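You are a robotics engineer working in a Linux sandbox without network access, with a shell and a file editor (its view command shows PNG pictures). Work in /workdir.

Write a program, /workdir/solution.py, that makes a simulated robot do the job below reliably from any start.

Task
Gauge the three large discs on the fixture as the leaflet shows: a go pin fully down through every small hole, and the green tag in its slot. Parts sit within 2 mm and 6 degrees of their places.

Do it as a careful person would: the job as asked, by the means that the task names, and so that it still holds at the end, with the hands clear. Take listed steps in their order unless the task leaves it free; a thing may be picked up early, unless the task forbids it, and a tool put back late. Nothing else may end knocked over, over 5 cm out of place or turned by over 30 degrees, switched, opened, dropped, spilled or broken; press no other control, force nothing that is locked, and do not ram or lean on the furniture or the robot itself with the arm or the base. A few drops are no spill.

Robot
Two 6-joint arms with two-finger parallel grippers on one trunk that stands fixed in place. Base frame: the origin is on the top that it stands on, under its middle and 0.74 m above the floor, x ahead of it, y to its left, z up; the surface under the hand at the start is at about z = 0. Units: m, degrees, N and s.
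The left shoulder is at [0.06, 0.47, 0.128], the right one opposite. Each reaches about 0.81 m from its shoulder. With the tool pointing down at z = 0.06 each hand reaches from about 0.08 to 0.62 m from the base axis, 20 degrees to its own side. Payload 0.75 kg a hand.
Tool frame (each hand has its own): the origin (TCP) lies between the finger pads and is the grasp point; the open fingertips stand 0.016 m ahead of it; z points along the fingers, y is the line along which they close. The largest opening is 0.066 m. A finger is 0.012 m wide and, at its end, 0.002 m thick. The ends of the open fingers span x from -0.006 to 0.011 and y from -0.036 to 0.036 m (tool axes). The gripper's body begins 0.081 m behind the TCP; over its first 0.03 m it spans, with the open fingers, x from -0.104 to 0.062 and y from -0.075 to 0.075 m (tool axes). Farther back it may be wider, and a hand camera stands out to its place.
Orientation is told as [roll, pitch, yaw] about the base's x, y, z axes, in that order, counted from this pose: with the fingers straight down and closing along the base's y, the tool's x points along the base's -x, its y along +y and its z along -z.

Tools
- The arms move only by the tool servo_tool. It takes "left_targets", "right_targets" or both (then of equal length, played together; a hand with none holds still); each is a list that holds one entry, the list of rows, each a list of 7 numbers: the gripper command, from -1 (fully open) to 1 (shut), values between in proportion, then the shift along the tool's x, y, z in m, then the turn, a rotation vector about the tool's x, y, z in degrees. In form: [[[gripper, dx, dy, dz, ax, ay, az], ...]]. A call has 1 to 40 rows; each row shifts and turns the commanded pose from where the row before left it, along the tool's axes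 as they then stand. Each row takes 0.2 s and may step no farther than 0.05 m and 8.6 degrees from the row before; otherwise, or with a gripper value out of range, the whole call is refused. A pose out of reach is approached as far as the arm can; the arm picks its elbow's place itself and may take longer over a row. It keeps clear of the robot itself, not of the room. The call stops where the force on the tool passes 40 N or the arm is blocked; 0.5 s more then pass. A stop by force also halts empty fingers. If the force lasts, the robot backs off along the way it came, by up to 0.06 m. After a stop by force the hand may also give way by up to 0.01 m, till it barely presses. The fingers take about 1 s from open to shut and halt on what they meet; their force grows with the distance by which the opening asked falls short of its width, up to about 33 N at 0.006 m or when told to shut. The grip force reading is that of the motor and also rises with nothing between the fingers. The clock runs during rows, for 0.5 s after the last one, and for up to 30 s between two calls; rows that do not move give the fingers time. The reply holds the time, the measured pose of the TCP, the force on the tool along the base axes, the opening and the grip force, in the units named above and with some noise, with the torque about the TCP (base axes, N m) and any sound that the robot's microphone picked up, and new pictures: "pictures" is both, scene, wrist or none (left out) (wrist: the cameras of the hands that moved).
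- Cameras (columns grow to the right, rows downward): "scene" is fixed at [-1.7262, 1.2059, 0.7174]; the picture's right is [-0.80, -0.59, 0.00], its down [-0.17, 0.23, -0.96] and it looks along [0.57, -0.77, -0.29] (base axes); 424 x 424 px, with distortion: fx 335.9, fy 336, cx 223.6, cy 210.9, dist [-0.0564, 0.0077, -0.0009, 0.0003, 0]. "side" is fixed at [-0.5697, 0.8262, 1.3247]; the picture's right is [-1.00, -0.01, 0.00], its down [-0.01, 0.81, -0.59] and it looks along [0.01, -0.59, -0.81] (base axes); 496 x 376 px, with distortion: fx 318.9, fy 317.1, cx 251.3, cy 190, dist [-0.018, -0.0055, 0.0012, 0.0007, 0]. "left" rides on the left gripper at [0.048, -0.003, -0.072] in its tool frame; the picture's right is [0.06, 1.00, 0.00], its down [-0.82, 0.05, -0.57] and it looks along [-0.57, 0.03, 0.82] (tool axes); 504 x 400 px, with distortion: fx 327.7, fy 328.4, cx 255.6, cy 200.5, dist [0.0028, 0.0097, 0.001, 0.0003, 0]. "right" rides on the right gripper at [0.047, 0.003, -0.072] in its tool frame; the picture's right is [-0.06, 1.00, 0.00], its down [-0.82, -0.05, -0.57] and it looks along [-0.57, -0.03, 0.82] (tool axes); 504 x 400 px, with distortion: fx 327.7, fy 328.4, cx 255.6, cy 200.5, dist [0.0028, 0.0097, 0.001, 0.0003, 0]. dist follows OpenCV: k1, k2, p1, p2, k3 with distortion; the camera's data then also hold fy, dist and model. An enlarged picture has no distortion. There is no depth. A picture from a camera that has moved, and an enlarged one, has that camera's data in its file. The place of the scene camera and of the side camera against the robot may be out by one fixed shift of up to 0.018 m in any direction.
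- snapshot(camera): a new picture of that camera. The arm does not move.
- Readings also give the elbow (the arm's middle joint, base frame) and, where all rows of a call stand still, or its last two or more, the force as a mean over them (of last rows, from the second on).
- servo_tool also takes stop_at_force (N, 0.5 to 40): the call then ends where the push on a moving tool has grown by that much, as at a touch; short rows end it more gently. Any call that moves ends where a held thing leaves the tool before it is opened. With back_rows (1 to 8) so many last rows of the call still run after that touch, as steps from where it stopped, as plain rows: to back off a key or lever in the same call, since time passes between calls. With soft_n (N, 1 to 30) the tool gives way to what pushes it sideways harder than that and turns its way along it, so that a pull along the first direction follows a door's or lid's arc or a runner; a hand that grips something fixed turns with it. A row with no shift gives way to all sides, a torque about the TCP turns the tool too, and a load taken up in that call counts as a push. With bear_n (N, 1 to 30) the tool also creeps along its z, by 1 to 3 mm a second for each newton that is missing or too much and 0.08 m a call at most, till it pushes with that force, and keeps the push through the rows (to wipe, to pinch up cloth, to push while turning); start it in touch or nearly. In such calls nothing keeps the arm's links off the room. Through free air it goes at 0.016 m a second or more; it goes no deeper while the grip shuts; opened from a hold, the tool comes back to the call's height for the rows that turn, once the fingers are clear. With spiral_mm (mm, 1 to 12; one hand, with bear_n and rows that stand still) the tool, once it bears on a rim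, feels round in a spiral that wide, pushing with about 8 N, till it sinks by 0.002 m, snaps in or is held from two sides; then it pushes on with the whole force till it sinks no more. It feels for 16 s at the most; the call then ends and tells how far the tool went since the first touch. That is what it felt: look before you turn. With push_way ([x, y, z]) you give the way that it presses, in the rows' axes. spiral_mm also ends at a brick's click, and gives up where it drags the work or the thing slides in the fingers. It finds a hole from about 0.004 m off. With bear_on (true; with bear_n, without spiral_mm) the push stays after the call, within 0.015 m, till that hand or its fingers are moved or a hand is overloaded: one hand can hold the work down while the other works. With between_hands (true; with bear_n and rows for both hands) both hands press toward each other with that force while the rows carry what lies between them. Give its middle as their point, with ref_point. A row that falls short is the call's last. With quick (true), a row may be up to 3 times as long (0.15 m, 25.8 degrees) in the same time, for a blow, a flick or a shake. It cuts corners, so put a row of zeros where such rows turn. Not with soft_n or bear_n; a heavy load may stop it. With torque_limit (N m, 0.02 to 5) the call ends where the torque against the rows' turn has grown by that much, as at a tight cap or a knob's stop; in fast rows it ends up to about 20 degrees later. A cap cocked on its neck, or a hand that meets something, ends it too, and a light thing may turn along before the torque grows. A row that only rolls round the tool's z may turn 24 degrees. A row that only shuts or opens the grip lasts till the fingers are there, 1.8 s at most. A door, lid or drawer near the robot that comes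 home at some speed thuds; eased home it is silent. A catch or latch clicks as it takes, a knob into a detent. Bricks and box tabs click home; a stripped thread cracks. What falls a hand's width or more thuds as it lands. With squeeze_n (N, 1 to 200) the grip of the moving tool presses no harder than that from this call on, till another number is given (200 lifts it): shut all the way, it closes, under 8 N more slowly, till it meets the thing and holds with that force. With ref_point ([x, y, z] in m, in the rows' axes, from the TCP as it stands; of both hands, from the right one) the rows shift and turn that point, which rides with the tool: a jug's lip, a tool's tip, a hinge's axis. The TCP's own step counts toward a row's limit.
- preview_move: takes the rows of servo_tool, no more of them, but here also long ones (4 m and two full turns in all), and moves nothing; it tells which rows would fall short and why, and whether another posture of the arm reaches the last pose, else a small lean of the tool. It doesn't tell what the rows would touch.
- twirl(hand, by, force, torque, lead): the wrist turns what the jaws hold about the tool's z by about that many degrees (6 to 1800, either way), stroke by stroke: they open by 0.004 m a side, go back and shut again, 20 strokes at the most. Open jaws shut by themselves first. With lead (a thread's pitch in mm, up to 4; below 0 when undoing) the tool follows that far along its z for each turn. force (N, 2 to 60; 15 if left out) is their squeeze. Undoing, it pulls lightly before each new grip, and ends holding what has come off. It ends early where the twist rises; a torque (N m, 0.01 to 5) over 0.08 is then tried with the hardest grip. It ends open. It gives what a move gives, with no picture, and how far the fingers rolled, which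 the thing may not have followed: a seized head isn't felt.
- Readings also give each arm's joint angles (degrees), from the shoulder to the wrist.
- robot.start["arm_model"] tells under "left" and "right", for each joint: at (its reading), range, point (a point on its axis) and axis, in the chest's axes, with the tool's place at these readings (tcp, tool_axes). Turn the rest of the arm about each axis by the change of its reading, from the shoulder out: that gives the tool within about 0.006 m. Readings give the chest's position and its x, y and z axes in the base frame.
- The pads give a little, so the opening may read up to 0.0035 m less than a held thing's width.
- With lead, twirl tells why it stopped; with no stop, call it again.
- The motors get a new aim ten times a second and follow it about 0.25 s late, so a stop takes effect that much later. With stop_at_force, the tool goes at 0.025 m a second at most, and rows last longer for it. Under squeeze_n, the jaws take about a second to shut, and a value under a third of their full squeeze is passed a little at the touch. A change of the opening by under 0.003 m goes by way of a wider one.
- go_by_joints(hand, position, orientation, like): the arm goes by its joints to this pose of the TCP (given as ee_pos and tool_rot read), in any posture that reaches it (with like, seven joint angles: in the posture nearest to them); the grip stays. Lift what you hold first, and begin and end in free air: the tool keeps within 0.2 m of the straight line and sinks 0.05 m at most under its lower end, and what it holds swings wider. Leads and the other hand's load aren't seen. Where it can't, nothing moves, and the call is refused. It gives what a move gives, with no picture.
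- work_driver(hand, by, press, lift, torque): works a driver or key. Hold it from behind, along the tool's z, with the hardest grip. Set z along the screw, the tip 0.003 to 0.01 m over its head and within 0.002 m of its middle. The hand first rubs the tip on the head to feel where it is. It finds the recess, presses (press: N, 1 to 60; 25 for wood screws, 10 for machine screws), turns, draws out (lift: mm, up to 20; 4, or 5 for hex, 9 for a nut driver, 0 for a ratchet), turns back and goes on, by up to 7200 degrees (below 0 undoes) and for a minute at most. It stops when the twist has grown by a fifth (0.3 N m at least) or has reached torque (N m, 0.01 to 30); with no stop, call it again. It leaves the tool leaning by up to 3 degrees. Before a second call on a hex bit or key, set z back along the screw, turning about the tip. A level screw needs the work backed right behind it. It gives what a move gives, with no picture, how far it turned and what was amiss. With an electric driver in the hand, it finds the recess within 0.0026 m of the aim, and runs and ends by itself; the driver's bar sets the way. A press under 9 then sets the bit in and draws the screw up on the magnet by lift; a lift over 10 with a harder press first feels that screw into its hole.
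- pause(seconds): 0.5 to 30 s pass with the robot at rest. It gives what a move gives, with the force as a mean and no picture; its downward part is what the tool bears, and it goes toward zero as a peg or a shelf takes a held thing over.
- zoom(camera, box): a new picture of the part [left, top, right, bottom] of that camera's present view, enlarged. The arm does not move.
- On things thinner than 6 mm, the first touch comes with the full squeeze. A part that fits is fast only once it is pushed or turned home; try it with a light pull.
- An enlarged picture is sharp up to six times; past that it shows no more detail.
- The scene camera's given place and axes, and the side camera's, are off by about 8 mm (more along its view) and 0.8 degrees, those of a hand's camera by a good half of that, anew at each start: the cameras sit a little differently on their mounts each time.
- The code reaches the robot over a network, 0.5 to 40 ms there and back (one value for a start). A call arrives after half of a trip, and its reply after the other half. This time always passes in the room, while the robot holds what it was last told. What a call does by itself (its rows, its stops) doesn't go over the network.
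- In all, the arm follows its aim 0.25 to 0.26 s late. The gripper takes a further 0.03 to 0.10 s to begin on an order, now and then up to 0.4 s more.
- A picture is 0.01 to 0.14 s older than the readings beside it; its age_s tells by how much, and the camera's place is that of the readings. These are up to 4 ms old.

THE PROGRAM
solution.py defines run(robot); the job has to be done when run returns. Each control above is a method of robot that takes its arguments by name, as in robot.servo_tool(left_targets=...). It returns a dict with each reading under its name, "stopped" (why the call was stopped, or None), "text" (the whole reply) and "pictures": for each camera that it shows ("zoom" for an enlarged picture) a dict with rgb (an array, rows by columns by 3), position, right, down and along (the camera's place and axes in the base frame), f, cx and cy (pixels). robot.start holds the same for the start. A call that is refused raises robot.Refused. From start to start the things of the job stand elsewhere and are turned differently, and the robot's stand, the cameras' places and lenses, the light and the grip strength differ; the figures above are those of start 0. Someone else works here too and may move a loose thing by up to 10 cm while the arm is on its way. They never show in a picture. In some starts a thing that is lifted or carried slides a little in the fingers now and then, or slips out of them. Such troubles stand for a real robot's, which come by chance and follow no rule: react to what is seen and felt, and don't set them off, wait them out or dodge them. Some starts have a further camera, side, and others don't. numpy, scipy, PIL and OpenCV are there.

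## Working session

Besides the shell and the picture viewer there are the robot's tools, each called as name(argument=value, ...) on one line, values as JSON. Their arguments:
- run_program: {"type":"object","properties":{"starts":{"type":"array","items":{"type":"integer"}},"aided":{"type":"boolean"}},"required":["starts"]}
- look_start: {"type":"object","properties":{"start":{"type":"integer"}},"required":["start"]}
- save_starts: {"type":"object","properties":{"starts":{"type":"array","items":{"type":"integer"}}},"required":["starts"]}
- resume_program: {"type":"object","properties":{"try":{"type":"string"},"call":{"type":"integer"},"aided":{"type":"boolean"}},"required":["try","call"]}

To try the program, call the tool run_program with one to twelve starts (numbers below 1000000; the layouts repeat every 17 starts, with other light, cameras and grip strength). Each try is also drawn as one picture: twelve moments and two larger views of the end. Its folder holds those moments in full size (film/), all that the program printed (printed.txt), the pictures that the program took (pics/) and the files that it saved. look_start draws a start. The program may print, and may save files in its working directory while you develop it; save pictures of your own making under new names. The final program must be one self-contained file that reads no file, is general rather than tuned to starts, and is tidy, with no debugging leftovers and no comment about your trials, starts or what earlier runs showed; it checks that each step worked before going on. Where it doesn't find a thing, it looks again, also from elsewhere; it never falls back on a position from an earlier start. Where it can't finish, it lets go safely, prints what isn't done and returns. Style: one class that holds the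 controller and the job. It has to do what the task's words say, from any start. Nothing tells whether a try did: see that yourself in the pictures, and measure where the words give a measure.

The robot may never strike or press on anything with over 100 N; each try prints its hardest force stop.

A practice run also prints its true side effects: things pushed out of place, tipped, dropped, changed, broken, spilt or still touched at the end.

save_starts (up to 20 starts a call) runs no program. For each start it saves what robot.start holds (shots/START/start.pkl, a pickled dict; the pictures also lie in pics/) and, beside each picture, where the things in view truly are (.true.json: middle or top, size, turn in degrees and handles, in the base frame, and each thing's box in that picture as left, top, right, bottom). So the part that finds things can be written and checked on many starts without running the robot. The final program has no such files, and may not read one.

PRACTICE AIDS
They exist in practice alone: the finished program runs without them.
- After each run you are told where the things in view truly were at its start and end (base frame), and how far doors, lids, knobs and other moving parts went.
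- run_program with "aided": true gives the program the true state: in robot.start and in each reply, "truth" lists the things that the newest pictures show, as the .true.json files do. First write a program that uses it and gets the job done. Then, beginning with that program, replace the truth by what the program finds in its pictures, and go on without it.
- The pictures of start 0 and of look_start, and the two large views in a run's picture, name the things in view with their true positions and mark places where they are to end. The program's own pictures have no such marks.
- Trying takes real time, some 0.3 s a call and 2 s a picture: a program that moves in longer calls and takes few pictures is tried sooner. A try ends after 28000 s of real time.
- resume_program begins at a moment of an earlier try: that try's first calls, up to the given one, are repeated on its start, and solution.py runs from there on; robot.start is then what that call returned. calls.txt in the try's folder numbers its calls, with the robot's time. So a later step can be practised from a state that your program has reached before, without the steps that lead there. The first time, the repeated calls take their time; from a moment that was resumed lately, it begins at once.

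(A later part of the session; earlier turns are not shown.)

```bash
cd /workdir && sed -n 1,420p src/b_job.py
```

```text
# ---------------------------------------------------------------- the job

# How each part is handled: the point pinched, the part's width there, the openings before the
# pick and after letting go, the lean liked best, the turn after which it looks the same again,
# how deep it sits in its seat, and how far over the grip the fingers are clear of it.
STYLES = {
    "disc": SimpleNamespace(height=5.5, back=0.0, width=2 * DISC_RADIUS, opening=62.0, release=56.0,
                            lean=5, period=120, depth=SPIGOT_TOP - NEST_TOP, clear=18.0),
    "pin": SimpleNamespace(height=36.0, back=0.0, width=2 * HANDLE_RADIUS, opening=26.0, release=20.0,
                           lean=25, period=10, depth=SHANK_LENGTH, clear=32.0),
    "tag": SimpleNamespace(height=38.0, back=13.0, width=2 * TAG_HALF_THICK, opening=24.0, release=16.0,
                           lean=20, period=180, depth=SLOT_TOP - SLOT_FLOOR, clear=36.0),
}
DETOUR = np.array([-0.6, -1.6, -1.2, 1.2, -1.2, 1.2])
WOBBLE = np.array([1.2, 1.2, 1.2, 0.5, 0.5, 0.5])
CLEAR_HEIGHT = 90.0
BEARING_FORCE = 10.5
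DISC_TURNS = [pose(turn=(0, 0, turn)) for turn in range(0, 120, 10)]
HEIGHTS = [pose((0, 0, height)) for height in (0, 4, 8, 13)]
SEARCH_POINTS = {"stand": ((190, 300), (80, 280), (300, 320), (280, 440), (200, 180)),
                 "rack": ((200, -290), (80, -280), (310, -300), (280, -440), (200, -180)),
                 "fixture": ((210, 0), (130, 0), (290, 0), (210, 90), (210, -90))}


def read_pose(reading, hand):
    tool = pose(1000 * np.array(reading[hand + "_ee_pos"]))
    tool[:3, :3] = Rotation.from_euler("xyz", reading[hand + "_tool_rot"], True).as_matrix() * (-1, 1, -1)
    return tool


def cheapest(options):
    return min(options, key=lambda option: option[0], default=(np.inf, None))


class GaugeJob:
    """Controls the arms, one at a time, and does the job.

    Each arm has a Kalman filter. Its state is the errors of the six joints, of the shoulder's
    place (3) and of the hand's pose (6), then place and turn of each station as that arm sees it.
    """

    def __init__(self, robot):
        self.robot, self.reading = robot, robot.start
        spread = np.r_[[2.5] * 6, [5.0] * 3, WOBBLE, [100.0] * 9]
        self.arms = left, right = [
            SimpleNamespace(name=hand, shoulder=np.array([60, SIDE[hand] * 470, 128.0]), state=np.zeros(24),
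                            doubt=np.diag(spread ** 2), aim=read_pose(robot.start, hand), trim=np.zeros(6),
                            opening=OPEN, mount=None, held=None, gripped=None) for hand in HANDS]
        self.arm = left
        self.stations = self.fixture, self.rack, self.stand = [
            SimpleNamespace(name=name, states=np.arange(3) + 15 + 3 * index) for index, name in enumerate(PLATES)]
        self.parts = []
        for peg, nest in zip(PEGS, NESTS):
            self.add_part("disc", left, self.stand, upright(peg, PEG_SEAT), upright(nest, NEST_TOP))
            for hole in hole_places(nest):
                self.add_part("pin", right, self.rack, upright(RACK_HOLES[len(self.every("pin"))], RACK_FLOOR),
                              upright(hole, NEST_TOP + DISC_HEIGHT - SHANK_LENGTH))
        self.add_part("tag", left, self.stand, upright(TAG_HOLDER, TAG_HOLDER_FLOOR), upright(SLOT, SLOT_FLOOR))

    def add_part(self, kind, arm, home, at, seat):
        """Note a part, in the order of the job. Its pose is in the frame of its home: a station or an arm."""
        self.parts.append(SimpleNamespace(
            name=f"{kind} {len(self.every(kind)) + 1}", kind=kind, style=STYLES[kind], arm=arm, home=home,
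            pose=at, seat=seat, turn_known=False, astray=False, tries=0))

    def every(self, kind):
        return [part for part in self.parts if part.kind == kind]

    # ------------------------------------------------------------ where things truly are

    def joints(self):
        return inverse(self.arm, read_pose(self.reading, self.arm.name))

    def tool(self, state=None):
        error = self.arm.state if state is None else state
        return pose(error[6:9]) @ forward(self.arm, self.joints() + error[:6]) @ pose(error[9:12], error[12:15])

    def joints_for(self, tool):
        """The joint readings at which the tool truly has that pose."""
        error = self.arm.state
        return inverse(self.arm, pose(-error[6:9]) @ tool @ inv(pose(error[9:12], error[12:15]))) - error[:6]

    def camera(self, state=None):
        return self.tool(state) @ self.arm.mount

    def place_of(self, station, state=None):
        x, y, yaw = (self.arm.state if state is None else state)[station.states]
        return upright((x, y), 0, yaw)

    def pose_of(self, part):
        return (self.tool() if part.home is self.arm else self.place_of(part.home)) @ part.pose

    def width(self):
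        return 1000 * self.reading[self.arm.name + "_gripper_width"]

    def bears(self):
        """Tell whether the hand presses down harder than friction alone would make it seem."""
        return self.reading[self.arm.name + "_force"][2] > BEARING_FORCE

    def forget(self, travel):
        """The farther the arm has moved, the less the last picture tells about its error."""
        arm, kept = self.arm, np.exp(-(travel + 2.0) / 150)
        joints, local = np.arange(6), np.arange(9, 15)
        arm.state[local] *= kept
        arm.doubt[local] *= kept
        arm.doubt[:, local] *= kept
        arm.doubt[local, local] += (1 - kept ** 2) * WOBBLE ** 2
        arm.doubt[joints, joints] += (1 - kept) * 0.05 ** 2

    def learn(self, station, fit, pivot):
        """Kalman step: take in the pose at which the hand camera has seen a station."""
        def miss(state):
            return twist(inv(fit.pose @ pivot) @ inv(self.camera(state)) @ self.place_of(station, state) @ pivot)
        arm, state = self.arm, self.arm.state
        if station is not self.fixture:
            arm.doubt[station.states, station.states] += 3.0 ** 2
        noise = fit.covariance + np.diag([0.05] * 3 + [0.08] * 3) ** 2
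        for _ in range(3):
            error = miss(state)
            rates = np.transpose([(miss(state + nudge) - error) / 0.01 for nudge in 0.01 * np.eye(len(state))])
            gain = arm.doubt @ rates.T @ inv(rates @ arm.doubt @ rates.T + noise)
            state = arm.state - gain @ (error + rates @ (arm.state - state))
        rest = np.eye(len(state)) - gain @ rates
        arm.state, arm.doubt = state, rest @ arm.doubt @ rest.T + gain @ noise @ gain.T

    def obstacles(self, without):
        """The solids of all stations and of the parts on them, but for one part."""
        shapes = [placed(station_shape(station.name), self.place_of(station)) for station in self.stations]
        shapes += [placed(PART_SHAPES[part.kind](np.full(3, 100.0)), self.pose_of(part)) for part in self.parts
                   if part is not without and any(part.home is station for station in self.stations)]
        return [solid for shape in shapes for solid in shape[1]]

    def strain(self, tool):
        """A cost that passes 1 where a joint is at its limit or the hand at the robot's pole or foot."""
        q = self.joints_for(tool) + self.arm.trim
        aim = forward(self.arm, q)
        from_pole = norm(carry(aim, GRIPPER_BODY)[:, :2], axis=1).min() - 35
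        over_foot = carry(aim, [(0, 33, -50), (0, -33, -50), (-33, 0, -50)]) - self.arm.shoulder - (0, 0, 30)
        from_foot = norm(np.maximum(over_foot, (-np.inf, -np.inf, 0)), axis=1).min() - 134
        return np.exp(-np.r_[(q - JOINT_LOW) / 6, (JOINT_HIGH - q) / 6, from_pole / 10, from_foot / 10]).sum()

    # ------------------------------------------------------------ moving

    def drive(self, aims):
        """Play one row for each commanded pose. Tells whether all were played out."""
        arm = self.arm
        for first in range(0, len(aims), 40):
            rows, before = [], read_pose(self.reading, arm.name)
            for aim in aims[first:first + 40]:
                step = twist(inv(arm.aim) @ aim)
                shift, turn = step[:3].round(1), step[3:].round(2)
                arm.aim = arm.aim @ pose(shift, turn)
                rows.append(np.r_[1 - 2 * arm.opening / OPEN, shift / 1000, turn].tolist())
            self.reading = self.robot.servo_tool(**{arm.name + "_targets": [rows]})
            after = read_pose(self.reading, arm.name)
            self.forget(norm(twist(inv(before) @ after) * (1, 1, 1, 3, 3, 3)))
            if self.reading["stopped"] or "out of reach" in self.reading["text"]:
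                arm.aim = after
                return False
        return True

    def glide(self, aims, pace=35.0, rest=1):
        """Go through commanded poses in straight lines."""
        path = [self.arm.aim]
        for aim in aims:
            start = path[-1]
            step = twist(inv(start) @ aim)
            count = int(max(norm(step[:3]) / pace, norm(step[3:]) / 8)) + 1
            path += [start @ pose(*np.split(step * (k + 1) / count, 2)) for k in range(count)]
        return self.drive(path[1:] + path[-1:] * rest)

    def move(self, *tools):
        return self.glide([forward(self.arm, self.joints_for(tool) + self.arm.trim) for tool in tools])

    def travel(self, goal):
        """Go to a pose over the top of all things, with the wrist turning the way its joints allow."""
        lowest = np.vstack([hand_points(OPEN)] + ([self.arm.held.pose[:3, 3]] if self.arm.held else []))
        ends = [raised(end, max(CLEAR_HEIGHT - carry(end, lowest)[:, 2].min(), 0)) for end in (self.tool(), goal)]
        joints = np.linspace(*map(self.joints_for, ends), 6)[1:-1]
        between = [forward(self.arm, q + self.arm.state[:6]) for q in joints]
        for tool, point in zip(between, np.linspace(ends[0][:3, 3], ends[1][:3, 3], 6)[1:]):
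            tool[:3, 3] = point
        return self.move(ends[0], *between, ends[1], goal)

    def settle(self, goal, within, point=PINCH, tries=8):
        """Land on a pose until a point of the tool is within (level, upright, turn) of its place.

        Every joint arrives from the same side each time, so that its friction repeats.
        Tells whether the way was free."""
        arm = self.arm
        for attempt in range(tries):
            tool = self.tool()
            off = carry(tool, point) - carry(goal, point)
            errors = np.array([norm(off[:2]), abs(off[2]), norm(twist(inv(goal) @ tool)[3:])])
            if np.all(errors < np.array(within) * (1 + attempt / tries)):
                break
            q = self.joints_for(goal)
            aims = [forward(arm, q + arm.trim + share * DETOUR) for share in (0.5, 1, 1, 0.66, 0.33, 0)]
            if not self.glide(aims) or self.bears():
                return False
            arm.trim = np.clip(arm.trim + max(0.8 / (attempt + 1), 0.35) * (q - self.joints()), -3, 3)
        return True

    def ease(self, goal, point=PINCH):
        """Bring a point of the tool straight up or down to a goal, in steps that put its drift right.

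        Ends early where the hand bears on something. Gives the height over the goal."""
        arm, off = self.arm, goal - carry(self.tool(), point)
        way, aims = np.sign(off[2]), []
        if way > 0:
            # Friction changes sides when the arm begins to rise; take that up before it moves.
            q, lever = inverse(arm, arm.aim), norm(goal[:2] - arm.shoulder[:2])
            q[[1, 2, 4]] = (self.joints() + arm.trim)[[1, 2, 4]] + (-0.15 - lever / 310, -0.8, 0.25)
            aims = [forward(arm, q)]
        for _ in range(int(abs(off[2]) / 8) + 4):
            step = np.r_[np.clip(0.6 * off[:2], -3, 3), way * min(way * off[2] + 1, 8)]
            played = self.glide(aims + [pose(step) @ (aims or [arm.aim])[0]], pace=5, rest=0)
            aims, off = [], goal - carry(self.tool(), point)
            if not played or way * off[2] < 1 or self.bears():
                break
        return -off[2]

    def rise(self, by):
        self.ease(carry(self.tool(), PINCH) + (0, 0, by))

    def set_fingers(self, opening):
        self.arm.opening = opening
        self.drive([self.arm.aim] * 2)

    def park(self):
        side = SIDE[self.arm.name]
        for _ in range(3):
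            if self.travel(hand_pose((215, side * 410, 190), -side * 30, 0)):
                break

    def change_to(self, arm):
        if arm is not self.arm:
            self.park()
            self.holds()
            self.arm = arm

    # ------------------------------------------------------------ looking

    def fit_mount(self):
        """Find from the outline of the open fingers how the camera sits on the hand."""
        arm = self.arm
        picture = self.robot.snapshot(camera=arm.name)["pictures"][arm.name]
        told = pose(1000 * np.array(picture["position"]))
        told[:3, :3] = Rotation.from_matrix(np.c_[picture["right"], picture["down"], picture["along"]]).as_matrix()
        told = inv(read_pose(self.reading, arm.name)) @ told
        outlines = [finger_outline(self.width(), side) for side in (1, -1)]
        shape = [stroke(a, b, 0, 0.02, 1.0) for corners in outlines for a, b in zip(corners, corners[1:])], []
        view = make_view(picture)
        starts = [slide_onto(view, shape, raised(inv(told), depth), 40)[1] for depth in range(-12, 13, 6)]
        fit = max((fit_shape([view], shape, at, [6, 6, 8, 0.5, 0.5, 0.5], told, (10, 5, 3, 2), inv(told))
                   for at in starts), key=lambda fit: fit.share)
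        arm.mount = inv(fit.pose)
        return fit.share > 0.8

    def views(self, focus=None, radius=32.0):
        """The hand camera's picture and, with a point to focus on, an enlarged one round it."""
        arm = self.arm
        views = [make_view(self.robot.snapshot(camera=arm.name)["pictures"][arm.name])]
        if focus is not None:
            point = carry(inv(self.camera()), focus)
            size = np.array(views[0].free.shape[::-1])
            half = size * np.clip(radius * views[0].focal[0] / max(point[2], 1) / size[0], 0.1, 0.4)
            middle = np.clip(project(views[0], point), half, size - half)
            box = np.r_[middle - half, middle + half].round().astype(int).tolist()
            views.append(make_view(self.robot.zoom(camera=arm.name, box=box)["pictures"]["zoom"]))
        for view in views:
            for side in (1, -1):
                corners = finger_outline(self.width(), side)
                corners = np.vstack([corners, corners[-1] + (-25, 0, -25), corners[-1] + (-25, side * 90, -25),
                                     corners[0] + (5, side * 50, 0)])
                cover(view, carry(inv(arm.mount), corners))
        return views

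    def part_shape(self, part, at):
        edges, solids = PART_SHAPES[part.kind](inv(at)[:3, 3])
        return edges[:2] if part.kind == "disc" and not part.turn_known else edges, solids

    def scene(self, station, at, without=None):
        """The shape of a station with its parts; what the hand holds, or lies astray, may hide it."""
        edges, solids = station_shape(station.name)
        for part in self.parts:
            if part is not without and part.home is station:
                shape = placed(self.part_shape(part, at @ part.pose), part.pose)
                edges, solids = edges + ([] if part.astray else shape[0]), solids + shape[1]
            elif part is not without and part is self.arm.held:
                seen = inv(self.arm.mount) @ part.pose
                solids += [solid - (0, 0, 0, 1.2) for solid in placed(self.part_shape(part, seen), inv(at) @ seen)[1]]
        return edges, solids

    def fit_station(self, station, views, at, reach):
        """Fit a station from a first guess. Gives the fit and the pivot of its covariance."""
        if reach:
            at = slide_onto(views[0], self.scene(station, at), at, reach)[1]
        pivot = inv(at) @ inv(self.arm.mount) @ pose((0, 0, 30))
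        doubt = [8.0] * 3 + [4.0] * 3 if reach else [3.0] * 3 + [1.2] * 3
        rough = fit_shape(views[:1], self.scene(station, at), at, doubt, pivot, (12, 8, 4) if reach else (8, 4)).pose
        return fit_shape(views, self.scene(station, rough), rough, doubt, pivot, (3, 2), at), pivot

    def track(self, station, views):
        """Find a station near where it is expected and learn from that."""
        at = inv(self.camera()) @ self.place_of(station)
        fit, pivot = max((self.fit_station(station, views, at, reach) for reach in (0, 40)),
                         key=lambda found: found[0].merit)
        if fit.share < 0.62 or fit.count < 50:
            return False
        self.learn(station, fit, pivot)
        return True

    def viewpoint(self, target, distance):
        """A comfortable pose from which the hand camera sees a point between and over the fingertips."""
        radial, options = bearing(target - self.arm.shoulder), []
        for lean in range(-30, 35, 5):
            for askew in range(-60, 61, 20):
                tool = hand_pose((0, 0, 0), radial + askew, lean)
                tool = pose(target - carry(tool @ self.arm.mount, (0, -0.15 * distance, distance))) @ tool
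                outside = max(tool[0, 3] - max(target[0], 240), abs(tool[1, 3]) - 560, 0)
                options.append((self.strain(tool) + lean / 100 + abs(askew) / 500 + outside / 100, tool))
        return cheapest(options)[1]

    def stand_off(self, tool, point, height):
        """The pose that much higher from which the hand camera sees a point in the same direction."""
        way = (tool @ self.arm.mount)[:3, 3] - point
        return pose(np.r_[way[:2] / max(way[2], 0.7 * norm(way[:2])), 1] * height) @ tool

    def find(self, station):
        """Search the bench for a station. One that was seen before can't have turned far."""
        known = self.arm.state[station.states]
        points = [tuple(known[:2])] * int(known.any()) + list(SEARCH_POINTS[station.name])
        while points:
            xy = points.pop(0)
            self.travel(self.viewpoint(np.r_[xy, 15.0], 310))
            views, camera = self.views(), self.camera()
            guesses = [guess for guess in plate_candidates(views[0], camera, station.name, xy)
                       if not known.any() or abs(wrap(bearing(guess[:, 0]) - known[2])) <= 45]
            fits = [self.fit_station(station, views, inv(camera) @ guess, 24) for guess in guesses]
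            if not fits:
                continue
            fit, pivot = max(fits, key=lambda found: found[0].merit)
            place = camera @ fit.pose
            if fit.share > 0.62 and fit.count > 180 and tilt(place) < 12:
                self.arm.state[station.states] = (*place[:2, 3], bearing(place[:, 0]))
                self.arm.doubt[station.states, station.states] += 100.0 ** 2
                self.learn(station, fit, pivot)
                for arm in self.arms:
                    if station is not self.fixture or not arm.state[station.states].any():
                        arm.state[station.states] = self.arm.state[station.states]
                return
            if norm(guesses[0][:2, 3] - xy) > 30 and isinstance(xy, tuple):
                points.insert(0, guesses[0][:2, 3])
        raise RuntimeError(f"the {station.name} was not found")

    def measure(self, part, views, changes):
        """Measure how a part sits on its station, trying these changes of its pose. Tells if it is there."""
        station = inv(self.camera()) @ self.place_of(part.home)
        solids, fits = self.scene(part.home, station, part)[1], []
        for change in changes:
            guess = part.pose @ change
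            edges, own = PART_SHAPES[part.kind](inv(station @ guess)[:3, 3])
            fits.append(fit_shape(views, (edges, own + [solid @ guess for solid in solids]), station @ guess,
                                  [0.4, 0.4, 1, 1, 1, 6 if part.kind == "disc" else 1], reaches=(5, 3, 2)))
        fit = max(fits, key=lambda fit: fit.share + 0.08 * (fit is fits[0]))
        if fit.share > 0.55:
            part.pose, part.turn_known = inv(station) @ fit.pose, True
        return fit.share > 0.55

    def fit_held(self, views):
        """Measure how the held part sits in the fingers: as it was gripped, unless it has slid."""
        arm, part, fits = self.arm, self.arm.held, []
        expected, pivot = inv(arm.mount) @ arm.gripped, inv(arm.gripped) @ pose(PINCH)
        slid = slide_onto(views[0], self.part_shape(part, expected), expected, 30)[1]
        for at, doubt in ((expected, [0.7, 0.7, 0.5, 2, 3, 2]), (slid, [4, 1, 4, 4, 10, 4])):
            at = fit_shape(views, self.part_shape(part, at), at, doubt, pivot, (8, 5, 3), expected).pose
            fits.append(fit_shape(views, self.part_shape(part, at), at, doubt, pivot, (3, 2), expected))
        has_slid = fits[1].share > max(fits[0].share + 0.08, 0.5)
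        fit = fits[1] if has_slid else fits[0]
        if fit.share > 0.5:
            part.pose = arm.mount @ fit.pose
        if has_slid:
            arm.gripped = part.pose
        return fit

    # ------------------------------------------------------------ handling the parts

    def best_turn(self, part, in_hand, solids):
        """The cost and the pose of a part's seat, turned as suits the arm when the part is held so."""
        options, fixture, hand = [], self.place_of(self.fixture), hand_points(part.style.release)
        for turn in range(0, 360, part.style.period):
            seat = part.seat @ pose(turn=(0, 0, turn))
            tool = fixture @ seat @ inv(in_hand)
            liked = (bearing(tool[:3, 3] - self.arm.shoulder) - SIDE[self.arm.name] * 90) / 2
            askew = wrap(bearing(tool[:, 1]) - 90 - liked)
            if abs(askew) <= 90:
                options.append((self.strain(tool) + self.strain(raised(tool, 60)) + (askew / 80) ** 2
                                + crowding(carry(tool, hand), solids), seat))
        return cheapest(options)

    def plan_grip(self, part):
        """The cost and the tool's pose, in the part's frame, of the grip that suits both pick and seat."""
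        style, source, solids, options = part.style, self.pose_of(part), self.obstacles(part), []
        hand = hand_points(style.opening)
        for lean in range(-20, 50, 5):
            placing = None
            for heading in ((-90, 90) if part.kind == "tag" else range(-180, 180, 10)):
                grip = hand_pose((*(-style.back * towards(heading)), style.height), heading, lean)
                tool = source @ grip
                askew = wrap(bearing(tool[:, 1]) - 90 - bearing(tool[:3, 3] - self.arm.shoulder))
                if abs(askew) > 100:
                    continue
                if placing is None or part.kind != "pin":
                    placing = self.best_turn(part, inv(grip), solids)[0]
                options.append((2 * self.strain(tool) + crowding(carry(tool, hand), solids) + placing
                                + (askew / 130) ** 2 + ((lean - style.lean) / 30) ** 2, grip))
        return cheapest(options)
```

```bash
cd /workdir && sed -n 420,540p src/b_job.py; cat src/c_dev.py; cat src/e1.py; cat mk.sh; cat mkresume.py; cat nt.sh; cat ed.py; cat show.py; cat sm.py
```

```text
        return cheapest(options)

    def grips(self, style):
        return max(style.width - 3.6, 0.3 * style.width) < self.width() < style.width + 2

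    def holds(self):
        """Tell by the opening whether the part is still in the fingers; if not, note it as lost."""
        part = self.arm.held
        if part and not self.grips(part.style):
            part.pose, part.home, self.arm.held = self.pose_of(part), None, None
        return self.arm.held is not None

    def sight(self, part):
        """Look at a part that is to be picked. Tells whether all is as expected."""
        views = self.views()
        if not self.track(part.home, views):
            self.find(part.home)
            return False
        if part.kind == "disc" and not part.turn_known:
            self.measure(part, views, DISC_TURNS)
            return False
        return True

    def pick(self, part):
        arm, style, grip = self.arm, part.style, self.plan_grip(part)[1]

        def goal(height=0.0):
            return raised(self.pose_of(part) @ grip, height)

        arm.opening = OPEN
        if not (self.travel(self.stand_off(goal(30), self.pose_of(part)[:3, 3], 35)) and self.sight(part)):
            return
        arm.opening = style.opening
        if not (self.move(goal(65), goal(style.clear)) and self.settle(goal(style.clear), (2.5, 4, 1.5))
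                and self.sight(part) and self.settle(goal(style.clear), (2.5, 4, 1.5))):
            return
        if self.ease(carry(goal(), PINCH)) < 3:
            self.set_fingers(0)
            if self.grips(style):
                self.track(part.home, self.views())
                part.pose = arm.gripped = inv(self.tool()) @ self.pose_of(part)
                part.home, arm.held = arm, part
                self.rise(13)
                return
            self.set_fingers(style.opening)
        self.rise(style.clear)

    def hover(self, seat):
        """Look at the held part and its seat, and bring the one just over the other."""
        part = self.arm.held
        views = self.views(self.pose_of(part)[:3, 3])
        self.fit_held(views)
        if not self.track(self.fixture, views):
            self.find(self.fixture)
            return False
        goal = raised(self.place_of(self.fixture) @ seat @ inv(part.pose), part.style.depth + 4.5)
        height = self.tool()[2, 3] - goal[2, 3]
        if height > 10 and not self.move(raised(goal, height), raised(goal, 10), goal):
            return False
        return self.settle(goal, (1.5, 2, 1) if height > 10 else (0.6, 1.5, 0.8), part.pose[:3, 3])

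    def put(self, part):
        style, seat = part.style, self.best_turn(part, part.pose, self.obstacles(part))[1]
        mouth = raised(self.place_of(self.fixture) @ seat, style.depth)
        if not (self.travel(self.stand_off(mouth @ inv(part.pose), mouth[:3, 3], 42))
                and self.hover(seat) and self.hover(seat)):
            return
        target = carry(self.place_of(self.fixture), seat[:3, 3])
        height = self.ease(target, part.pose[:3, 3])
        if height > 3:
            self.rise(max(style.depth - height, 0) + 6)
            return
        self.set_fingers(style.release)
        part.home, part.pose, self.arm.held = self.fixture, seat, None
        self.rise(style.clear - 6)
        self.arm.opening = OPEN
        aside = self.tool() @ pose((0, 40 if part.kind == "tag" else 0, 0))
        self.move(raised(self.tool(), 10), raised(self.tool(), 25), self.stand_off(aside, target, 25))
        views = self.views(target if part.kind == "disc" else None)
        self.track(self.fixture, views)
        self.measure(part, views, DISC_TURNS if part.kind == "disc" else HEIGHTS)

    def is_seated(self, part):
        if part.home is not self.fixture:
            return False
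        off = inv(part.seat) @ part.pose
        turned = part.kind != "pin" and abs(wrap(bearing(off[:, 0]), part.style.period)) > 2.5
        return norm(off[:3, 3]) < 2 and tilt(off) < 5 and not turned

    def get_ready(self):
        left, right = self.arms
        for self.arm in self.arms:
            self.park()
            self.fit_mount()
        for arm, station in ((right, self.fixture), (right, self.rack), (left, self.fixture), (left, self.stand)):
            self.change_to(arm)
            self.find(station)
        rack = self.place_of(self.rack)
        holes = sorted(RACK_HOLES, key=lambda xy: norm(carry(rack, (*xy, 0)) - right.shoulder))
        for pin, xy in zip(self.every("pin"), holes):
            pin.pose = upright(xy, RACK_FLOOR)

    def advance(self, part):
        self.change_to(part.arm)
        if part.home is not part.arm:
            self.pick(part)
        elif self.holds():
            self.put(part)
        self.holds()


# ======== development wrapper (not part of the final program)
import copy, os, pickle, sys, traceback
np.set_printoptions(suppress=True, linewidth=220, precision=2)
DEV = SimpleNamespace(log=[], notes=[], n=0, job=None, looks=[], fits=[], pic=0, all=[])


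def note(*a):
    DEV.notes.append(f"[{DEV.n} p{DEV.pic}] " + " ".join(str(np.round(x, 2)) if isinstance(x, (float, np.ndarray)) else str(x) for x in a))


class Recorder:
    def __init__(s, robot):
        s.robot, s.start, s.Refused = robot, robot.start, robot.Refused
        DEV.log.append({k: v for k, v in robot.start.items() if k != "pictures"})

    def __getattr__(s, name):
        def call(**k):
            r = getattr(s.robot, name)(**k)
            DEV.n += 1
            d = dict(r); d["call"] = (name, k); d["pictures"] = {}
            for c, p in (r.get("pictures") or {}).items():
                DEV.pic += 1
                p["id"] = DEV.pic
                d["pictures"][c] = {a: b for a, b in p.items() if a != "rgb"}
            f = sys._getframe(1); st = []
            while f and f.f_code.co_name != "run":
                st.append(f.f_code.co_name); f = f.f_back
            d["stack"] = st[::-1]
            if DEV.job: d["aims"] = {a.name: a.aim for a in DEV.job.arms}
            DEV.log.append(d)
            if r.get("stopped"): note("STOPPED", st[::-1], r["stopped"])
            for line in r.get("text", "").splitlines():
                if "sound" in line or "heard" in line or "out of reach" in line: note("TEXT", st[::-1][1:], line[:250])
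            return r
        return call


_make_view, _fit_shape = make_view, fit_shape


def make_view(p):
    v = _make_view(p); v.id = p.get("id"); return v


def fit_shape(views, shape, *a, **k):
    r = _fit_shape(views, shape, *a, **k); r.views, r.shape = views, shape; DEV.last = r; DEV.all.append(r); del DEV.all[:-40]; return r


def keep(tag, fit):
    e = np.vstack(fit.shape[0]); e = e[unhidden(e[:, :3], inv(fit.pose)[:3, 3], fit.shape[1])]
    for v in fit.views:
        DEV.fits.append((v.id, tag, visible_edges(v, e, fit.pose)[1].astype(np.float32)))


def spy(name):
    def deco(after):
        old = getattr(GaugeJob, name, None)
        if old:
            def spied(self, *a, **k):
                return after(self, lambda: old(self, *a, **k), *a, **k)
            setattr(GaugeJob, name, spied)
    return deco


@spy("views")
def _(self, go, *a, **k):
    v = go()
    DEV.looks.append(dict(ids=[x.id for x in v], arm=self.arm.name, call=DEV.n, free=[cv2.imencode(".png", x.free)[1] for x in v],
                          job=copy.deepcopy({k: x for k, x in self.__dict__.items() if k not in ("robot", "reading")}),
                          reading={k: x for k, x in self.reading.items() if k != "pictures"}))
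    return v


@spy("learn")
def _(self, go, station, fit, pivot):
    a = twist(inv(fit.pose @ pivot) @ inv(self.camera()) @ self.place_of(station) @ pivot)
    r = go(); keep(station.name, fit)
    note("  see", self.arm.name, station.name, fit.count, float(fit.share), "innov", a.round(1), "at", self.arm.state[station.states].round(1))
    return r


@spy("track")
def _(self, go, station, *a, **k):
    r = go()
    if not r: note("  TRACK FAILED", station.name, DEV.last.count, float(DEV.last.share)); keep("failed", DEV.last)
    return r


@spy("fit_held")
def _(self, go, *a, **k):
    arm = self.arm; part = arm.held; a = arm.gripped; DEV.all = []; r = go(); slid = arm.gripped is not a; f = DEV.all[-1 if slid else 1]; keep("held", f); P = pose(PINCH)
    note("  held", part.kind, "SLID" if slid else "", f.count, float(DEV.all[1].share), float(DEV.last.share), "moved", twist(inv(P) @ part.pose @ inv(a) @ P).round(1), "foot", part.pose[:3, 3].round(1), "w", self.width())
    return r


@spy("measure")
def _(self, go, part, *a, **k):
    DEV.all = []; r = go(); f = max(DEV.all, key=lambda f: f.share); keep("part", f)
    note("  measure", part.name, r, f.count, np.array([x.share for x in DEV.all][:4]), float(f.share), twist(inv(part.seat) @ part.pose if part.home is self.fixture else part.pose).round(1)); return r


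@spy("ease")
def _(self, go, goal, point=PINCH, *a, **k):
    n = len(DEV.log); first = self.reading; r = go(); keep_ = self.reading; out = []; key = self.arm.name + "_force"
    for d in [first] + DEV.log[n:]:
        if key in d:
            self.reading = d; out.append("(%.1f %.1f %.1f F%.0f)" % (*(carry(self.tool(), point) - goal), d[key][2]))
    self.reading = keep_; note("  ease", " ".join(out)); return r


@spy("advance")
def _(self, go, part, *a, **k):
    note("=====", part.name, "from", part.home and part.home.name, "t", self.reading["time"]); return go()


@spy("find")
def _(self, go, station, *a, **k):
    note("FIND", station.name); return go()


@spy("settle")
def _(self, go, goal, within, point=PINCH, *a, **k):
    n = DEV.n; e0 = carry(self.tool(), point) - carry(goal, point); r = go(); t = self.tool()
    note("  settle", r, DEV.n - n, "from", e0.round(1), "to", (carry(t, point) - carry(goal, point)).round(1), twist(t @ inv(goal))[3:].round(1), "trim", self.arm.trim)
    return r


@spy("set_fingers")
def _(self, go, opening, *a, **k):
    r = go(); note("  fingers", opening, self.width(), self.reading[self.arm.name + "_gripper_force"]); return r


@spy("plan_grip")
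def _(self, go, part, *a, **k):
    c, g = r = go()
    if g is not None:
        t = self.pose_of(part) @ g
        note("PLAN", part.kind, "cost", float(c), "lean", float(np.degrees(np.arctan2(-g[2, 0], -g[2, 2]))), "heading", float(bearing(t[:, 1]) - 90), "q", inverse(self.arm, t).round(), "strain", float(self.strain(t)),
             "gap", float(gaps(carry(t, hand_points(part.style.opening)), self.obstacles(part)).min()))
    return r


def run(robot):
    DEV.job = job = GaugeJob(Recorder(robot))
    try:
        experiment(job)
    except Exception:
        note(traceback.format_exc()); print(traceback.format_exc()[-600:])
    finally:
        open("notes.txt", "w").write("\n".join(DEV.notes) + "\n")
        pickle.dump(dict(log=DEV.log, looks=DEV.looks, fits=DEV.fits), open("log.pkl", "wb"))
        print("calls", DEV.n, "pictures", DEV.pic, "time", job.reading["time"])


def experiment(self):
    self.get_ready()
    while True:
        part = next((p for p in self.parts if not self.is_seated(p) and p.tries < 7 and p.home is not None), None)
        if part is None: break
        part.tries += 1
        self.advance(part)
        if part.home is None:
            note("LOST", part.name); print("LOST", part.name, part.pose[:3, 3], self.reading["time"])
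            self.set_fingers(OPEN)
            self.travel(self.viewpoint(np.r_[self.tool()[:2, 3], 0], 280)); self.views()
    self.park()
    print("tries", [p.tries for p in self.parts], "not done", [p.name for p in self.parts if not self.is_seated(p)])
#!/bin/sh
cat src/a_head.py src/b_job.py src/c_dev.py src/$1.py > solution.py && python3 -m py_compile solution.py
"""mkresume.py RUN CALL EXPERIMENT: solution.py that goes on from that call with the job's state of then"""
import sys, pickle, base64, subprocess
run,n,e=sys.argv[1],int(sys.argv[2]),sys.argv[3]
D=pickle.load(open(f'runs/{run}/log.pkl','rb'))
look=[l for l in D['looks'] if l['call']<=n][-1]; J=look['job']; print('state of call',look['call'])
for a in J['arms']: a.aim=D['log'][n]['aims'][a.name]
subprocess.run(['./mk.sh',e],check=True)
open('solution.py','a').write(f"\n\nimport base64\n_e = experiment\ndef experiment(self):\n    self.__dict__.update(pickle.loads(base64.b64decode({base64.b64encode(pickle.dumps(J))!r})))\n    _e(self)\n")
#!/bin/sh
# nt.sh RUN from to [grep -v pattern]
awk -v a=$2 -v b=$3 '{n=substr($1,2)+0; if (n>=a && n<=b) print}' runs/$1/notes.txt | sed -E "s/ +/ /g; s/\[ /[/g; s/ trim .*//; s/ sd \[[^]]*\]//; s/'(experiment|spied|_|<lambda>|advance|glide|drive)',? ?//g" | grep -vE "${4:-zzzz}" | cut -c1-${W:-200}
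class Ed:
    def __init__(s,f): s.f='/workdir/'+f; s.s=open(s.f).read()
    def rep(s,a,b,n=1):
        assert s.s.count(a)>=1,a
        s.s=s.s.replace(a,b,n); return s
    def between(s,a,b,new):
        i=s.s.index(a); j=s.s.index(b,i) if b else len(s.s)
        s.s=s.s[:i]+new+s.s[j:]; return s
    def save(s): open(s.f,'w').write(s.s)
"""show.py RUN cols scale id id ... : pictures of a run with the fitted edges (negative id: bare)"""
import sys, glob, pickle, cv2, numpy as np
from types import SimpleNamespace
from mont import mont
def folder(run): return sorted(glob.glob(f'runs/{run}') or glob.glob(f'runs/{run}*'))[0]
def files(d): return [None]+sorted((f for f in glob.glob(d+'/pics/*.png') if '/000_' not in f),key=lambda f:int(f.split('/')[-1].split('_')[0]))
if __name__=='__main__':
    d=folder(sys.argv[1]); F=files(d); D=pickle.load(open(d+'/log.pkl','rb')); k=float(sys.argv[3]); ims=[]; names=[]
    for a in sys.argv[4:]:
        for i in (range(int(a.split(':')[0]),int(a.split(':')[1])+1) if ':' in a else [int(a)]):
            im=cv2.resize(cv2.imread(F[abs(i)]),None,fx=k,fy=k,interpolation=cv2.INTER_CUBIC)
            for j,tag,U in D['fits']:
                if j==i:
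                    for u in U: cv2.circle(im,(int(round(((u[0]+.5)*k-.5)*16)),int(round(((u[1]+.5)*k-.5)*16))),12,{'held':(255,0,255),'part':(0,255,255),'failed':(255,255,0)}.get(tag,(0,0,255)),-1,cv2.LINE_AA,4)
            ims.append(im); names.append(str(abs(i)))
    cv2.imwrite('my/a.png',mont(ims,int(sys.argv[2]),(int(504*k),int(400*k)),names))
"""sm.py RUNGLOB: oddities and figures of runs"""
import sys,glob,re,numpy as np
for d in sorted(glob.glob('runs/'+sys.argv[1]+'*')):
    N=[re.sub(r' +',' ',l).replace('[ ','[') for l in open(d+'/notes.txt').read().splitlines()]; print('##',d); cur=''
    sh={k:[] for k in ('fixture','rack','stand','held','measure')}; land=0
    for l in N:
        if '=====' in l: cur=' '.join(l.split()[3:5])
        m=re.search(r'see \w+ (\w+) (\d+) ([\d.]+)',l)
        if m: sh[m.group(1)].append(float(m.group(3)))
        m=re.search(r'held \w+ (SLID )?\d+ ([\d.]+) ([\d.]+)',l)
        if m: sh['held'].append(max(float(m.group(2)),float(m.group(3))))
        m=re.search(r'measure .*\] ([\d.]+) \[',l)
        if m: sh['measure'].append(float(m.group(1)))
        m=re.search(r'settle \w+ (\d+)',l)
        if m: land+=int(m.group(1))
        m=re.search(r'ease .* ([\d.]+) F(\d+)\)$',l); stall=m and float(m.group(1))>2.5
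        if (cur and 'FIND' in l) or stall or re.search('FAIL|TEXT|STOP|False|SLID|LOST|Trace|SEARCH|LAY',l):
            print('  ',cur,re.sub(r"'(experiment|spied|_|<lambda>|advance|glide|drive|work|run)',? ?| trim.*",'',l)[:190])
    print('   shares',{k:(min(v),float(np.median(v).round(2))) for k,v in sh.items() if v},'landings',land)
```

```bash
cd /workdir && ls runs | tail -20; cat fake.py; ls runs/013_start12; cat src/e2.py src/e3.py
```

```text
007_start1
008_start0
008_start16
008_start2
008_start4
009_start2
010_start4
011_start21
011_start23
011_start33
012_start38
012_start50
013_start10
013_start11
013_start12
013_start13
013_start14
013_start3
013_start7
013_start9
# smoke test with a robot that follows its rows exactly and shows one fixed picture
import pickle, os, numpy as np
src=open('solution.py').read(); os.makedirs('/tmp/fk',exist_ok=True)
s=pickle.load(open('shots/5/start.pkl','rb')); os.chdir('/tmp/fk'); exec(src)
class R:
    start=s; Refused=KeyError
    def __init__(r): r.t={h:read_pose(s,h) for h in HANDS}; r.last=dict(s,pictures={})
    def servo_tool(r,**k):
        o=dict(r.last)
        for h in HANDS:
            for row in k.get(h+'_targets',[[]])[0]:
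                assert norm(row[1:4])<=.05 and norm(row[4:])<=8.6,row
                r.t[h]=r.t[h]@pose(np.array(row[1:4])*1000,row[4:])
            o[h+'_ee_pos']=r.t[h][:3,3]/1000; o[h+'_tool_rot']=Rotation.from_matrix(r.t[h][:3,:3]*(-1,1,-1)).as_euler('xyz',True)
        r.last=o; return o
    def snapshot(r,camera): return dict(pictures={camera:dict(s['pictures'][camera])})
    def zoom(r,camera,box): return dict(pictures={'zoom':dict(s['pictures'][camera])})
def find(self,st):
    self.travel(self.viewpoint(np.r_[SEARCH_POINTS[st.name][0], 15.0], 310)); print(st.name,self.tool()[:3,3],180-tilt(self.tool()),inverse(self.arm,self.tool()))
    for a in self.arms: a.state[st.states]={'fixture':(108,-10,0),'stand':(60,285,23),'rack':(89,-273,-26)}[st.name]
GaugeJob.find=find
GaugeJob.grips=lambda *a:True
_m=GaugeJob.measure
def m(self,part,*a):
    p=part.pose; _m(self,part,*a); part.pose=p; part.turn_known=True; return True
GaugeJob.measure=m
_t=GaugeJob.track; GaugeJob.track=lambda *a:_t(*a) or True
run(R()); os.system('grep PLAN notes.txt')
calls.txt
film
film.png
log.pkl
notes.txt
pics
printed.txt
solution.py


def experiment(self):
    left, right = self.arms
    seat = upright(hole_places(NESTS[0])[1], 19.0); r = self.robot
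    at = lambda: self.offset(right, seat)[:3, 3]
    def series(tag, n, f):
        P = []
        for k in range(n): f(k); P.append(at())
        note(tag); [note("  ", np.array(P)[:, j].round(1)) for j in range(3)]
    def lift(by, up=6.5):
        q = inverse(right, right.aim); t = read_pose(self.reading, "right")[:2, 3]
        levers = np.array([norm(t - right.shoulder[:2]), norm(t - 1000 * np.array(self.reading["right_elbow"][:2]))])
        q[1:3] -= (self.reading["right_force"][2] + up) * levers / 4200
        a = forward(right, q); self.drive(right, [a] + [raised(a, z) for z in np.linspace(0, by, 3)[1:]])
    series("lift", 5, lambda k: lift(4) if k == 0 else self.shift(right, (0, 0, 5), rest=0))
    self.shift(right, (0, 0, 15), (0, 0, -15), pace=10)
    def p(k): self.reading = r.pause(seconds=0.5)
    series("pause", 14, p)
    series("still", 20, lambda k: self.drive(right, [right.aim]))
    for gain in (0, 0.4, 0.4, 0.8, 0.8):
        lift(30); self.shift(right, (0, 0, 35), (0, 0, -8), pace=10)
        series(f"descend {gain}", 10, lambda k: self.shift(right, (*(-gain * at()[:2]), -3 if at()[2] > 24 else 0), rest=0))
    series("hold", 20, lambda k: self.shift(right, (*(-0.4 * at()[:2]), 0), rest=0))
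    for i, (x, y, hd, ln) in enumerate([(181, 344, -2, 0), (181, 344, -45, 0), (181, 344, -45, 10), (181, 344, -45, 20), (181, 344, -90, 0), (181, 344, -130, 0), (181, 344, -130, 15), (81, 338, -81, 0), (81, 338, -81, -10), (81, 338, -81, 10), (81, 338, -129, 0), (81, 338, -170, 0), (81, 338, -30, 0), (81, 338, -30, -10)]):
        g = hand_pose((x, y, 100), hd, ln); s = twist(inv(left.aim) @ g); d = g[2, :3] * -0.01
        note(x, y, hd, ln, inverse(left, raised(g, -70)), r.preview_move(left_targets=[[[-1, *(s[:3] / 1000).tolist(), *s[3:].tolist()]] + [[-1, *d.tolist(), 0, 0, 0]] * 8])["text"][:260])


def experiment(self):
    import re
    left, right = self.arms; r = self.robot; out = {}
    self.park(left); self.park(right)
    arm = right
    for z in (30, 41):
      for lean in (-20, -10, 0, 10, 20, 30, 40):
        line = []
        for askew in (0, 20, 40, 60, 80, 100, 120, 140, -40, -80, -120):
            if z == 30 and (lean > 20 or askew < 0): continue
            rad = 65
            at = lambda d, h: hand_pose((*(arm.shoulder[:2] + d * towards(rad)), h), rad + askew, lean)
            ds = np.arange(260, 75, -5); P = [arm.aim, at(260, 190)] + [at(d, z) for d in ds]
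            rows = [np.r_[-1, twist(inv(a) @ b) * (.001, .001, .001, 1, 1, 1)].tolist() for a, b in zip(P, P[1:])]
            try: t = r.preview_move(right_targets=[rows])["text"]
            except r.Refused as e: t = "row 0 " + str(e)
            m = re.search(r"row (\d+)", t); k = int(m.group(1)) if m else len(rows) + 1
            out[z, lean, askew] = t
            line.append(f"{askew}:{265 - 5 * (k - 2)}{'b' if 'body' in t[:400] else 'o'}")
        if line: note(z, lean, " ".join(line))
    pickle.dump(out, open("prev.pkl", "wb"))
```

```bash
cd /workdir && ./nt.sh 013_start12 490 640 "see " | head -70; echo; ./nt.sh 013_start13 415 500 "see " | head -50
```

```text
[492 p139] ease (0.3 0.5 21.3 F3) (-0.4 -0.1 14.4 F4) (-0.5 0.2 6.5 F3) (-0.4 0.5 0.3 F11)
[493 p139] fingers 20.0 19.6 0.0
[496 p139] ease (0.0 0.1 -26.1 F-1) (-0.3 -0.8 -16.8 F-6) (0.1 0.1 -8.3 F-6) (0.2 -0.3 -0.9 F-6)
[498 p140] measure pin 9 True 46 [0.94 0.78 0.76 0.46] 0.94 [0. 0.2 -0.5 -0.7 -0.2 -70. ]
[498 p140] ===== tag 1 from stand t 609.6
[499 p140] PLAN tag cost 0.48 lean 30.0 heading -123.25 q [68. -18. 149. 42. 38. -86.] strain 0.07 gap 19.07
[502 p141] settle True 0 from [0.4 1.3 2.8] to [0.4 1.3 2.8] [-0.4 -0.5 0.1]
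[503 p142] settle True 0 from [0.4 1.6 3.1] to [0.4 1.6 3.1] [-0.4 -0.5 0.4]
[508 p142] ease (0.4 1.6 39.0 F4) (1.1 -0.3 30.8 F4) (0.6 -0.8 23.0 F5) (0.2 -0.0 15.1 F5) (0.4 -0.4 6.1 F4) (0.6 -1.1 -0.8 F4)
[509 p142] fingers 0 1.3 21.9
[511 p143] ease (-0.0 -0.0 -13.0 F4) (0.8 -2.8 -0.4 F-6)
[511 p143] ===== tag 1 from left t 626.7
[514 p145] held tag 129 0.88 0.9 moved [-0.3 0.1 0.1 0.2 0.1 0.5] foot [9.5 -0.7 46.4] w 1.3
[515 p145] settle True 0 from [0.2 0.5 1.3] to [0.2 0.5 1.3] [0.2 -0. 0. ]
[517 p147] held tag 94 0.64 0.65 moved [-0.2 -0. -0. 0.6 0.1 0.1] foot [9.6 -1.2 46.3] w 1.3
[521 p147] settle True 4 from [0. 1.1 1.9] to [-0.8 0.3 -1.7] [-0. 0.2 -0. ]
[523 p147] ease (-0.8 0.3 16.8 F3) (-0.7 0.0 14.3 F5) (-0.2 -0.6 14.1 F16)
[524 p147] ease (-0.0 -0.1 -6.0 F16) (-0.8 -0.6 6.9 F-6)
[524 p147] ===== tag 1 from left t 645.0
[527 p149] held tag 121 0.83 0.83 moved [-0.1 0.2 -0.1 0.2 0. 0.7] foot [9.6 -0.7 46.3] w 1.3
[528 p149] settle True 0 from [0.8 0.9 0.8] to [0.8 0.9 0.8] [0.3 -0.3 0. ]
[530 p151] held tag 130 0.88 0.88 moved [-0.1 0.1 0.1 0.1 -0.2 0.4] foot [9.5 -0.7 46.5] w 1.3
[538 p151] settle True 8 from [0.8 1.3 0.6] to [-0.6 0.3 -2.3] [0.1 0.1 0.1]
[540 p151] ease (-0.6 0.3 16.2 F2) (-0.2 -0.6 14.3 F5) (0.2 -1.0 13.9 F14)
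[541 p151] ease (-0.0 -0.0 -6.1 F14) (-1.0 -0.8 7.5 F-5)
[541 p151] ===== tag 1 from left t 669.8
[544 p153] held tag 128 0.88 0.88 moved [-0.2 0.1 -0. 0.1 0.2 0.6] foot [9.6 -0.7 46.3] w 1.3
[547 p153] settle True 2 from [0.6 -0.6 2.7] to [-0.5 0.9 -0.7] [0.3 -0.1 -0.1]
[549 p155] held tag 128 0.88 0.87 moved [-0.1 0. 0. 0.2 0.1 0.4] foot [9.7 -0.8 46.3] w 1.3
[553 p155] settle True 4 from [-0.7 1.5 -0.6] to [-0. -0.5 -0.5] [0.1 0. 0.1]
[555 p155] ease (-0.0 -0.5 18.0 F3) (0.5 -1.3 16.4 F8) (0.6 -1.2 14.9 F15)
[556 p155] ease (-0.0 -0.0 -6.0 F15) (-2.3 -0.9 6.3 F-5)
[556 p155] ===== tag 1 from left t 690.6
[559 p157] held tag 132 0.89 0.89 moved [0.7 0.1 0.3 0.1 -0.1 0.6] foot [10.4 -0.7 46.7] w 1.3
[560 p157] settle True 0 from [-0.6 1.2 1.5] to [-0.6 1.2 1.5] [0.4 -0.2 -0.2]
[562 p159] held tag 129 0.87 0.85 moved [0.7 0. 0.4 0.3 -0. 0.4] foot [10.4 -0.9 46.7] w 1.3
[567 p159] settle True 5 from [-0.5 1.8 1.4] to [-0.1 -0.3 0.9] [-0.1 0. -0. ]
[568 p159] ease (-0.1 -0.3 19.4 F2) (0.3 -0.5 14.9 F11)
[569 p159] ease (-0.0 -0.0 -6.0 F11) (-0.7 -0.4 5.9 F-5)
[569 p159] ===== tag 1 from left t 708.3
[572 p161] held tag 127 0.85 0.86 moved [0.8 0.1 0.3 0.2 -0.2 0.6] foot [10.4 -0.7 46.7] w 1.3
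[574 p161] settle True 1 from [0.3 1.9 -0.4] to [-0.1 1.2 -0.4] [0.3 0. 0.2]
[576 p163] held tag 109 0.73 0.72 moved [0.7 -0. 0.4 0.3 -0. 0.3] foot [10.4 -0.9 46.7] w 1.3
[580 p163] settle True 4 from [-0.1 1.4 -0.3] to [-0.1 -0.6 -0.3] [-0.1 0.1 -0. ]
[582 p163] ease (-0.1 -0.6 18.2 F3) (0.4 -0.6 15.0 F6) (0.8 -0.8 14.6 F16)
[583 p163] ease (-0.0 -0.0 -6.0 F16) (-2.0 0.1 4.6 F-6)
[583 p163] ===== tag 1 from left t 727.3
[586 p165] held tag 126 0.85 0.86 moved [0.8 0.1 0.2 0.2 -0.4 0.6] foot [10.2 -0.7 46.6] w 1.3
[588 p165] settle True 1 from [-0.1 1.8 -0.9] to [0.9 0.1 -0. ] [-0.1 0. 0.2]
[590 p167] held tag 132 0.89 0.9 moved [0.6 0.1 0.5 0.1 -0.1 0.5] foot [10.3 -0.7 46.9] w 1.3
[593 p167] settle True 3 from [0.9 0.9 -0.4] to [0.2 -0.7 0.7] [-0. 0.2 0.1]
[595 p167] ease (0.2 -0.8 19.2 F0) (0.4 -0.3 14.6 F9) (0.8 -0.3 14.5 F15)
[596 p167] ease (0.0 -0.1 -6.0 F15) (-2.2 -0.7 5.4 F-7)

[417 p109] settle True 2 from [2.8 -2. 5.6] to [0.1 0.1 0.9] [0. -0.1 0. ]
[418 p110] settle True 0 from [-0.3 0.4 0.8] to [-0.3 0.4 0.8] [0.1 -0.1 0.1]
[423 p110] ease (-0.3 0.3 36.9 F2) (-1.7 0.4 29.1 F4) (-1.1 -0.2 20.4 F4) (-0.2 -1.0 12.8 F4) (-0.7 -0.9 5.4 F3) (0.4 -0.1 -0.5 F4)
[424 p110] fingers 0 1.3 32.7
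[427 p111] ease (-0.0 -0.0 -13.0 F2) (0.3 -1.2 -2.7 F-7) (1.4 -1.2 2.0 F-6)
[427 p111] ===== tag 1 from left t 541.8
[430 p113] held tag 129 0.88 0.91 moved [0.2 0.1 -0.1 -1.6 0. -0.2] foot [12.6 0.9 45.8] w 1.3
[435 p113] settle True 4 from [-0.9 3.4 -4. ] to [-1.1 1.1 -3. ] [0.4 0.3 0.2]
[437 p115] held tag 138 0.98 0.98 moved [0. 0.2 0.1 -0.3 -0.1 0.2] foot [12.4 0.2 46.1] w 1.3
[443 p115] settle True 6 from [-1.6 1.1 -2.6] to [-0.8 -0.3 0.1] [0. -0. -0.2]
[445 p115] ease (-0.8 -0.3 18.6 F1) (-0.7 0.4 14.4 F4) (-0.0 -0.6 13.9 F13)
[446 p115] ease (-0.0 -0.0 -6.2 F13) (-0.6 -1.3 9.0 F-5)
[446 p115] ===== tag 1 from left t 571.8
[449 p117] held tag SLID 88 0.82 0.97 moved [2.8 -0.5 -3.1 -1.1 7.2 0.4] foot [19.9 0.1 41.3] w 1.3
[452 p117] settle True 2 from [-2.2 1. 4.2] to [0.2 0.8 1.8] [0.1 -0. 0.1]
[454 p119] held tag 85 0.96 0.94 moved [0.1 0.1 -0. 0.2 0. -0.3] foot [20.1 -0. 41.2] w 1.3
[455 p119] settle True 1 from [0.2 1.3 2.1] to [0.2 0.6 -0.9] [0.3 -0.1 0.1]
[458 p119] ease (0.2 0.5 17.6 F2) (0.6 -0.7 14.9 F5) (0.6 -2.6 14.5 F10) (1.1 -3.4 14.2 F15)
[459 p119] ease (0.0 -0.0 -6.0 F15) (-0.8 -2.1 6.5 F-7)
[459 p119] ===== tag 1 from left t 588.4
[462 p121] held tag 84 0.94 0.85 moved [0. 0. -0.1 0. -0.1 -0.1] foot [19.9 0.1 41.2] w 1.3
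[464 p121] settle True 1 from [-1.9 -0.1 1.3] to [0. 0.7 -0.5] [-0. 0. -0.2]
[466 p123] held tag 85 0.97 0.95 moved [0. 0.1 0. 0.2 -0.1 -0.1] foot [19.9 0. 41.3] w 1.3
[468 p123] settle True 2 from [-0.2 0.9 -0.2] to [0.6 0.2 -1.7] [-0. 0.2 0.3]
[470 p123] ease (0.6 0.2 16.8 F2) (0.9 -0.4 16.8 F6) (1.4 -2.9 16.6 F11)
[471 p123] ease (0.0 -0.0 -6.0 F11) (-3.1 -1.5 8.1 F-6)
[471 p123] ===== tag 1 from left t 603.7
[474 p125] held tag 79 0.92 0.86 moved [0.3 0. -0. 0. 1.5 -0. ] foot [21.1 0.1 40.8] w 1.3
[477 p125] settle True 2 from [-3.9 0.7 1.7] to [-1. 1.1 -1.4] [0. 0.1 -0. ]
[479 p127] held tag 91 0.99 0.99 moved [0. 0.9 0.3 -0.4 1.5 -1.7] foot [20.8 0.7 41.1] w 1.3
[486 p127] settle True 7 from [-0.3 0.9 -1.3] to [-0.7 0.9 -0.3] [0. -0.1 -0.2]
[489 p127] ease (-0.7 0.8 18.1 F2) (0.2 -0.0 14.6 F4) (0.7 -2.1 14.3 F7) (0.9 -3.8 14.1 F13)
[490 p127] ease (0.0 -0.0 -6.0 F13) (-1.3 -2.6 9.6 F-7)
[490 p127] ===== tag 1 from left t 631.9
[493 p129] held tag 82 0.98 0.96 moved [0.2 -0. -0.1 -0. 1.6 -0. ] foot [21.1 0.1 40.7] w 1.3
[497 p129] settle True 3 from [-1.4 0.3 4.2] to [-0.5 -0.8 -0.4] [0.1 0.4 0.2]
[499 p131] held tag 84 0.95 1.0 moved [0.2 0.3 0. -0.9 1.2 -0.9] foot [20.9 0.7 40.9] w 1.3
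[500 p131] settle True 1 from [0. -0.9 -0.4] to [-0.1 -0.3 0.8] [-0.2 -0.3 0.2]
```

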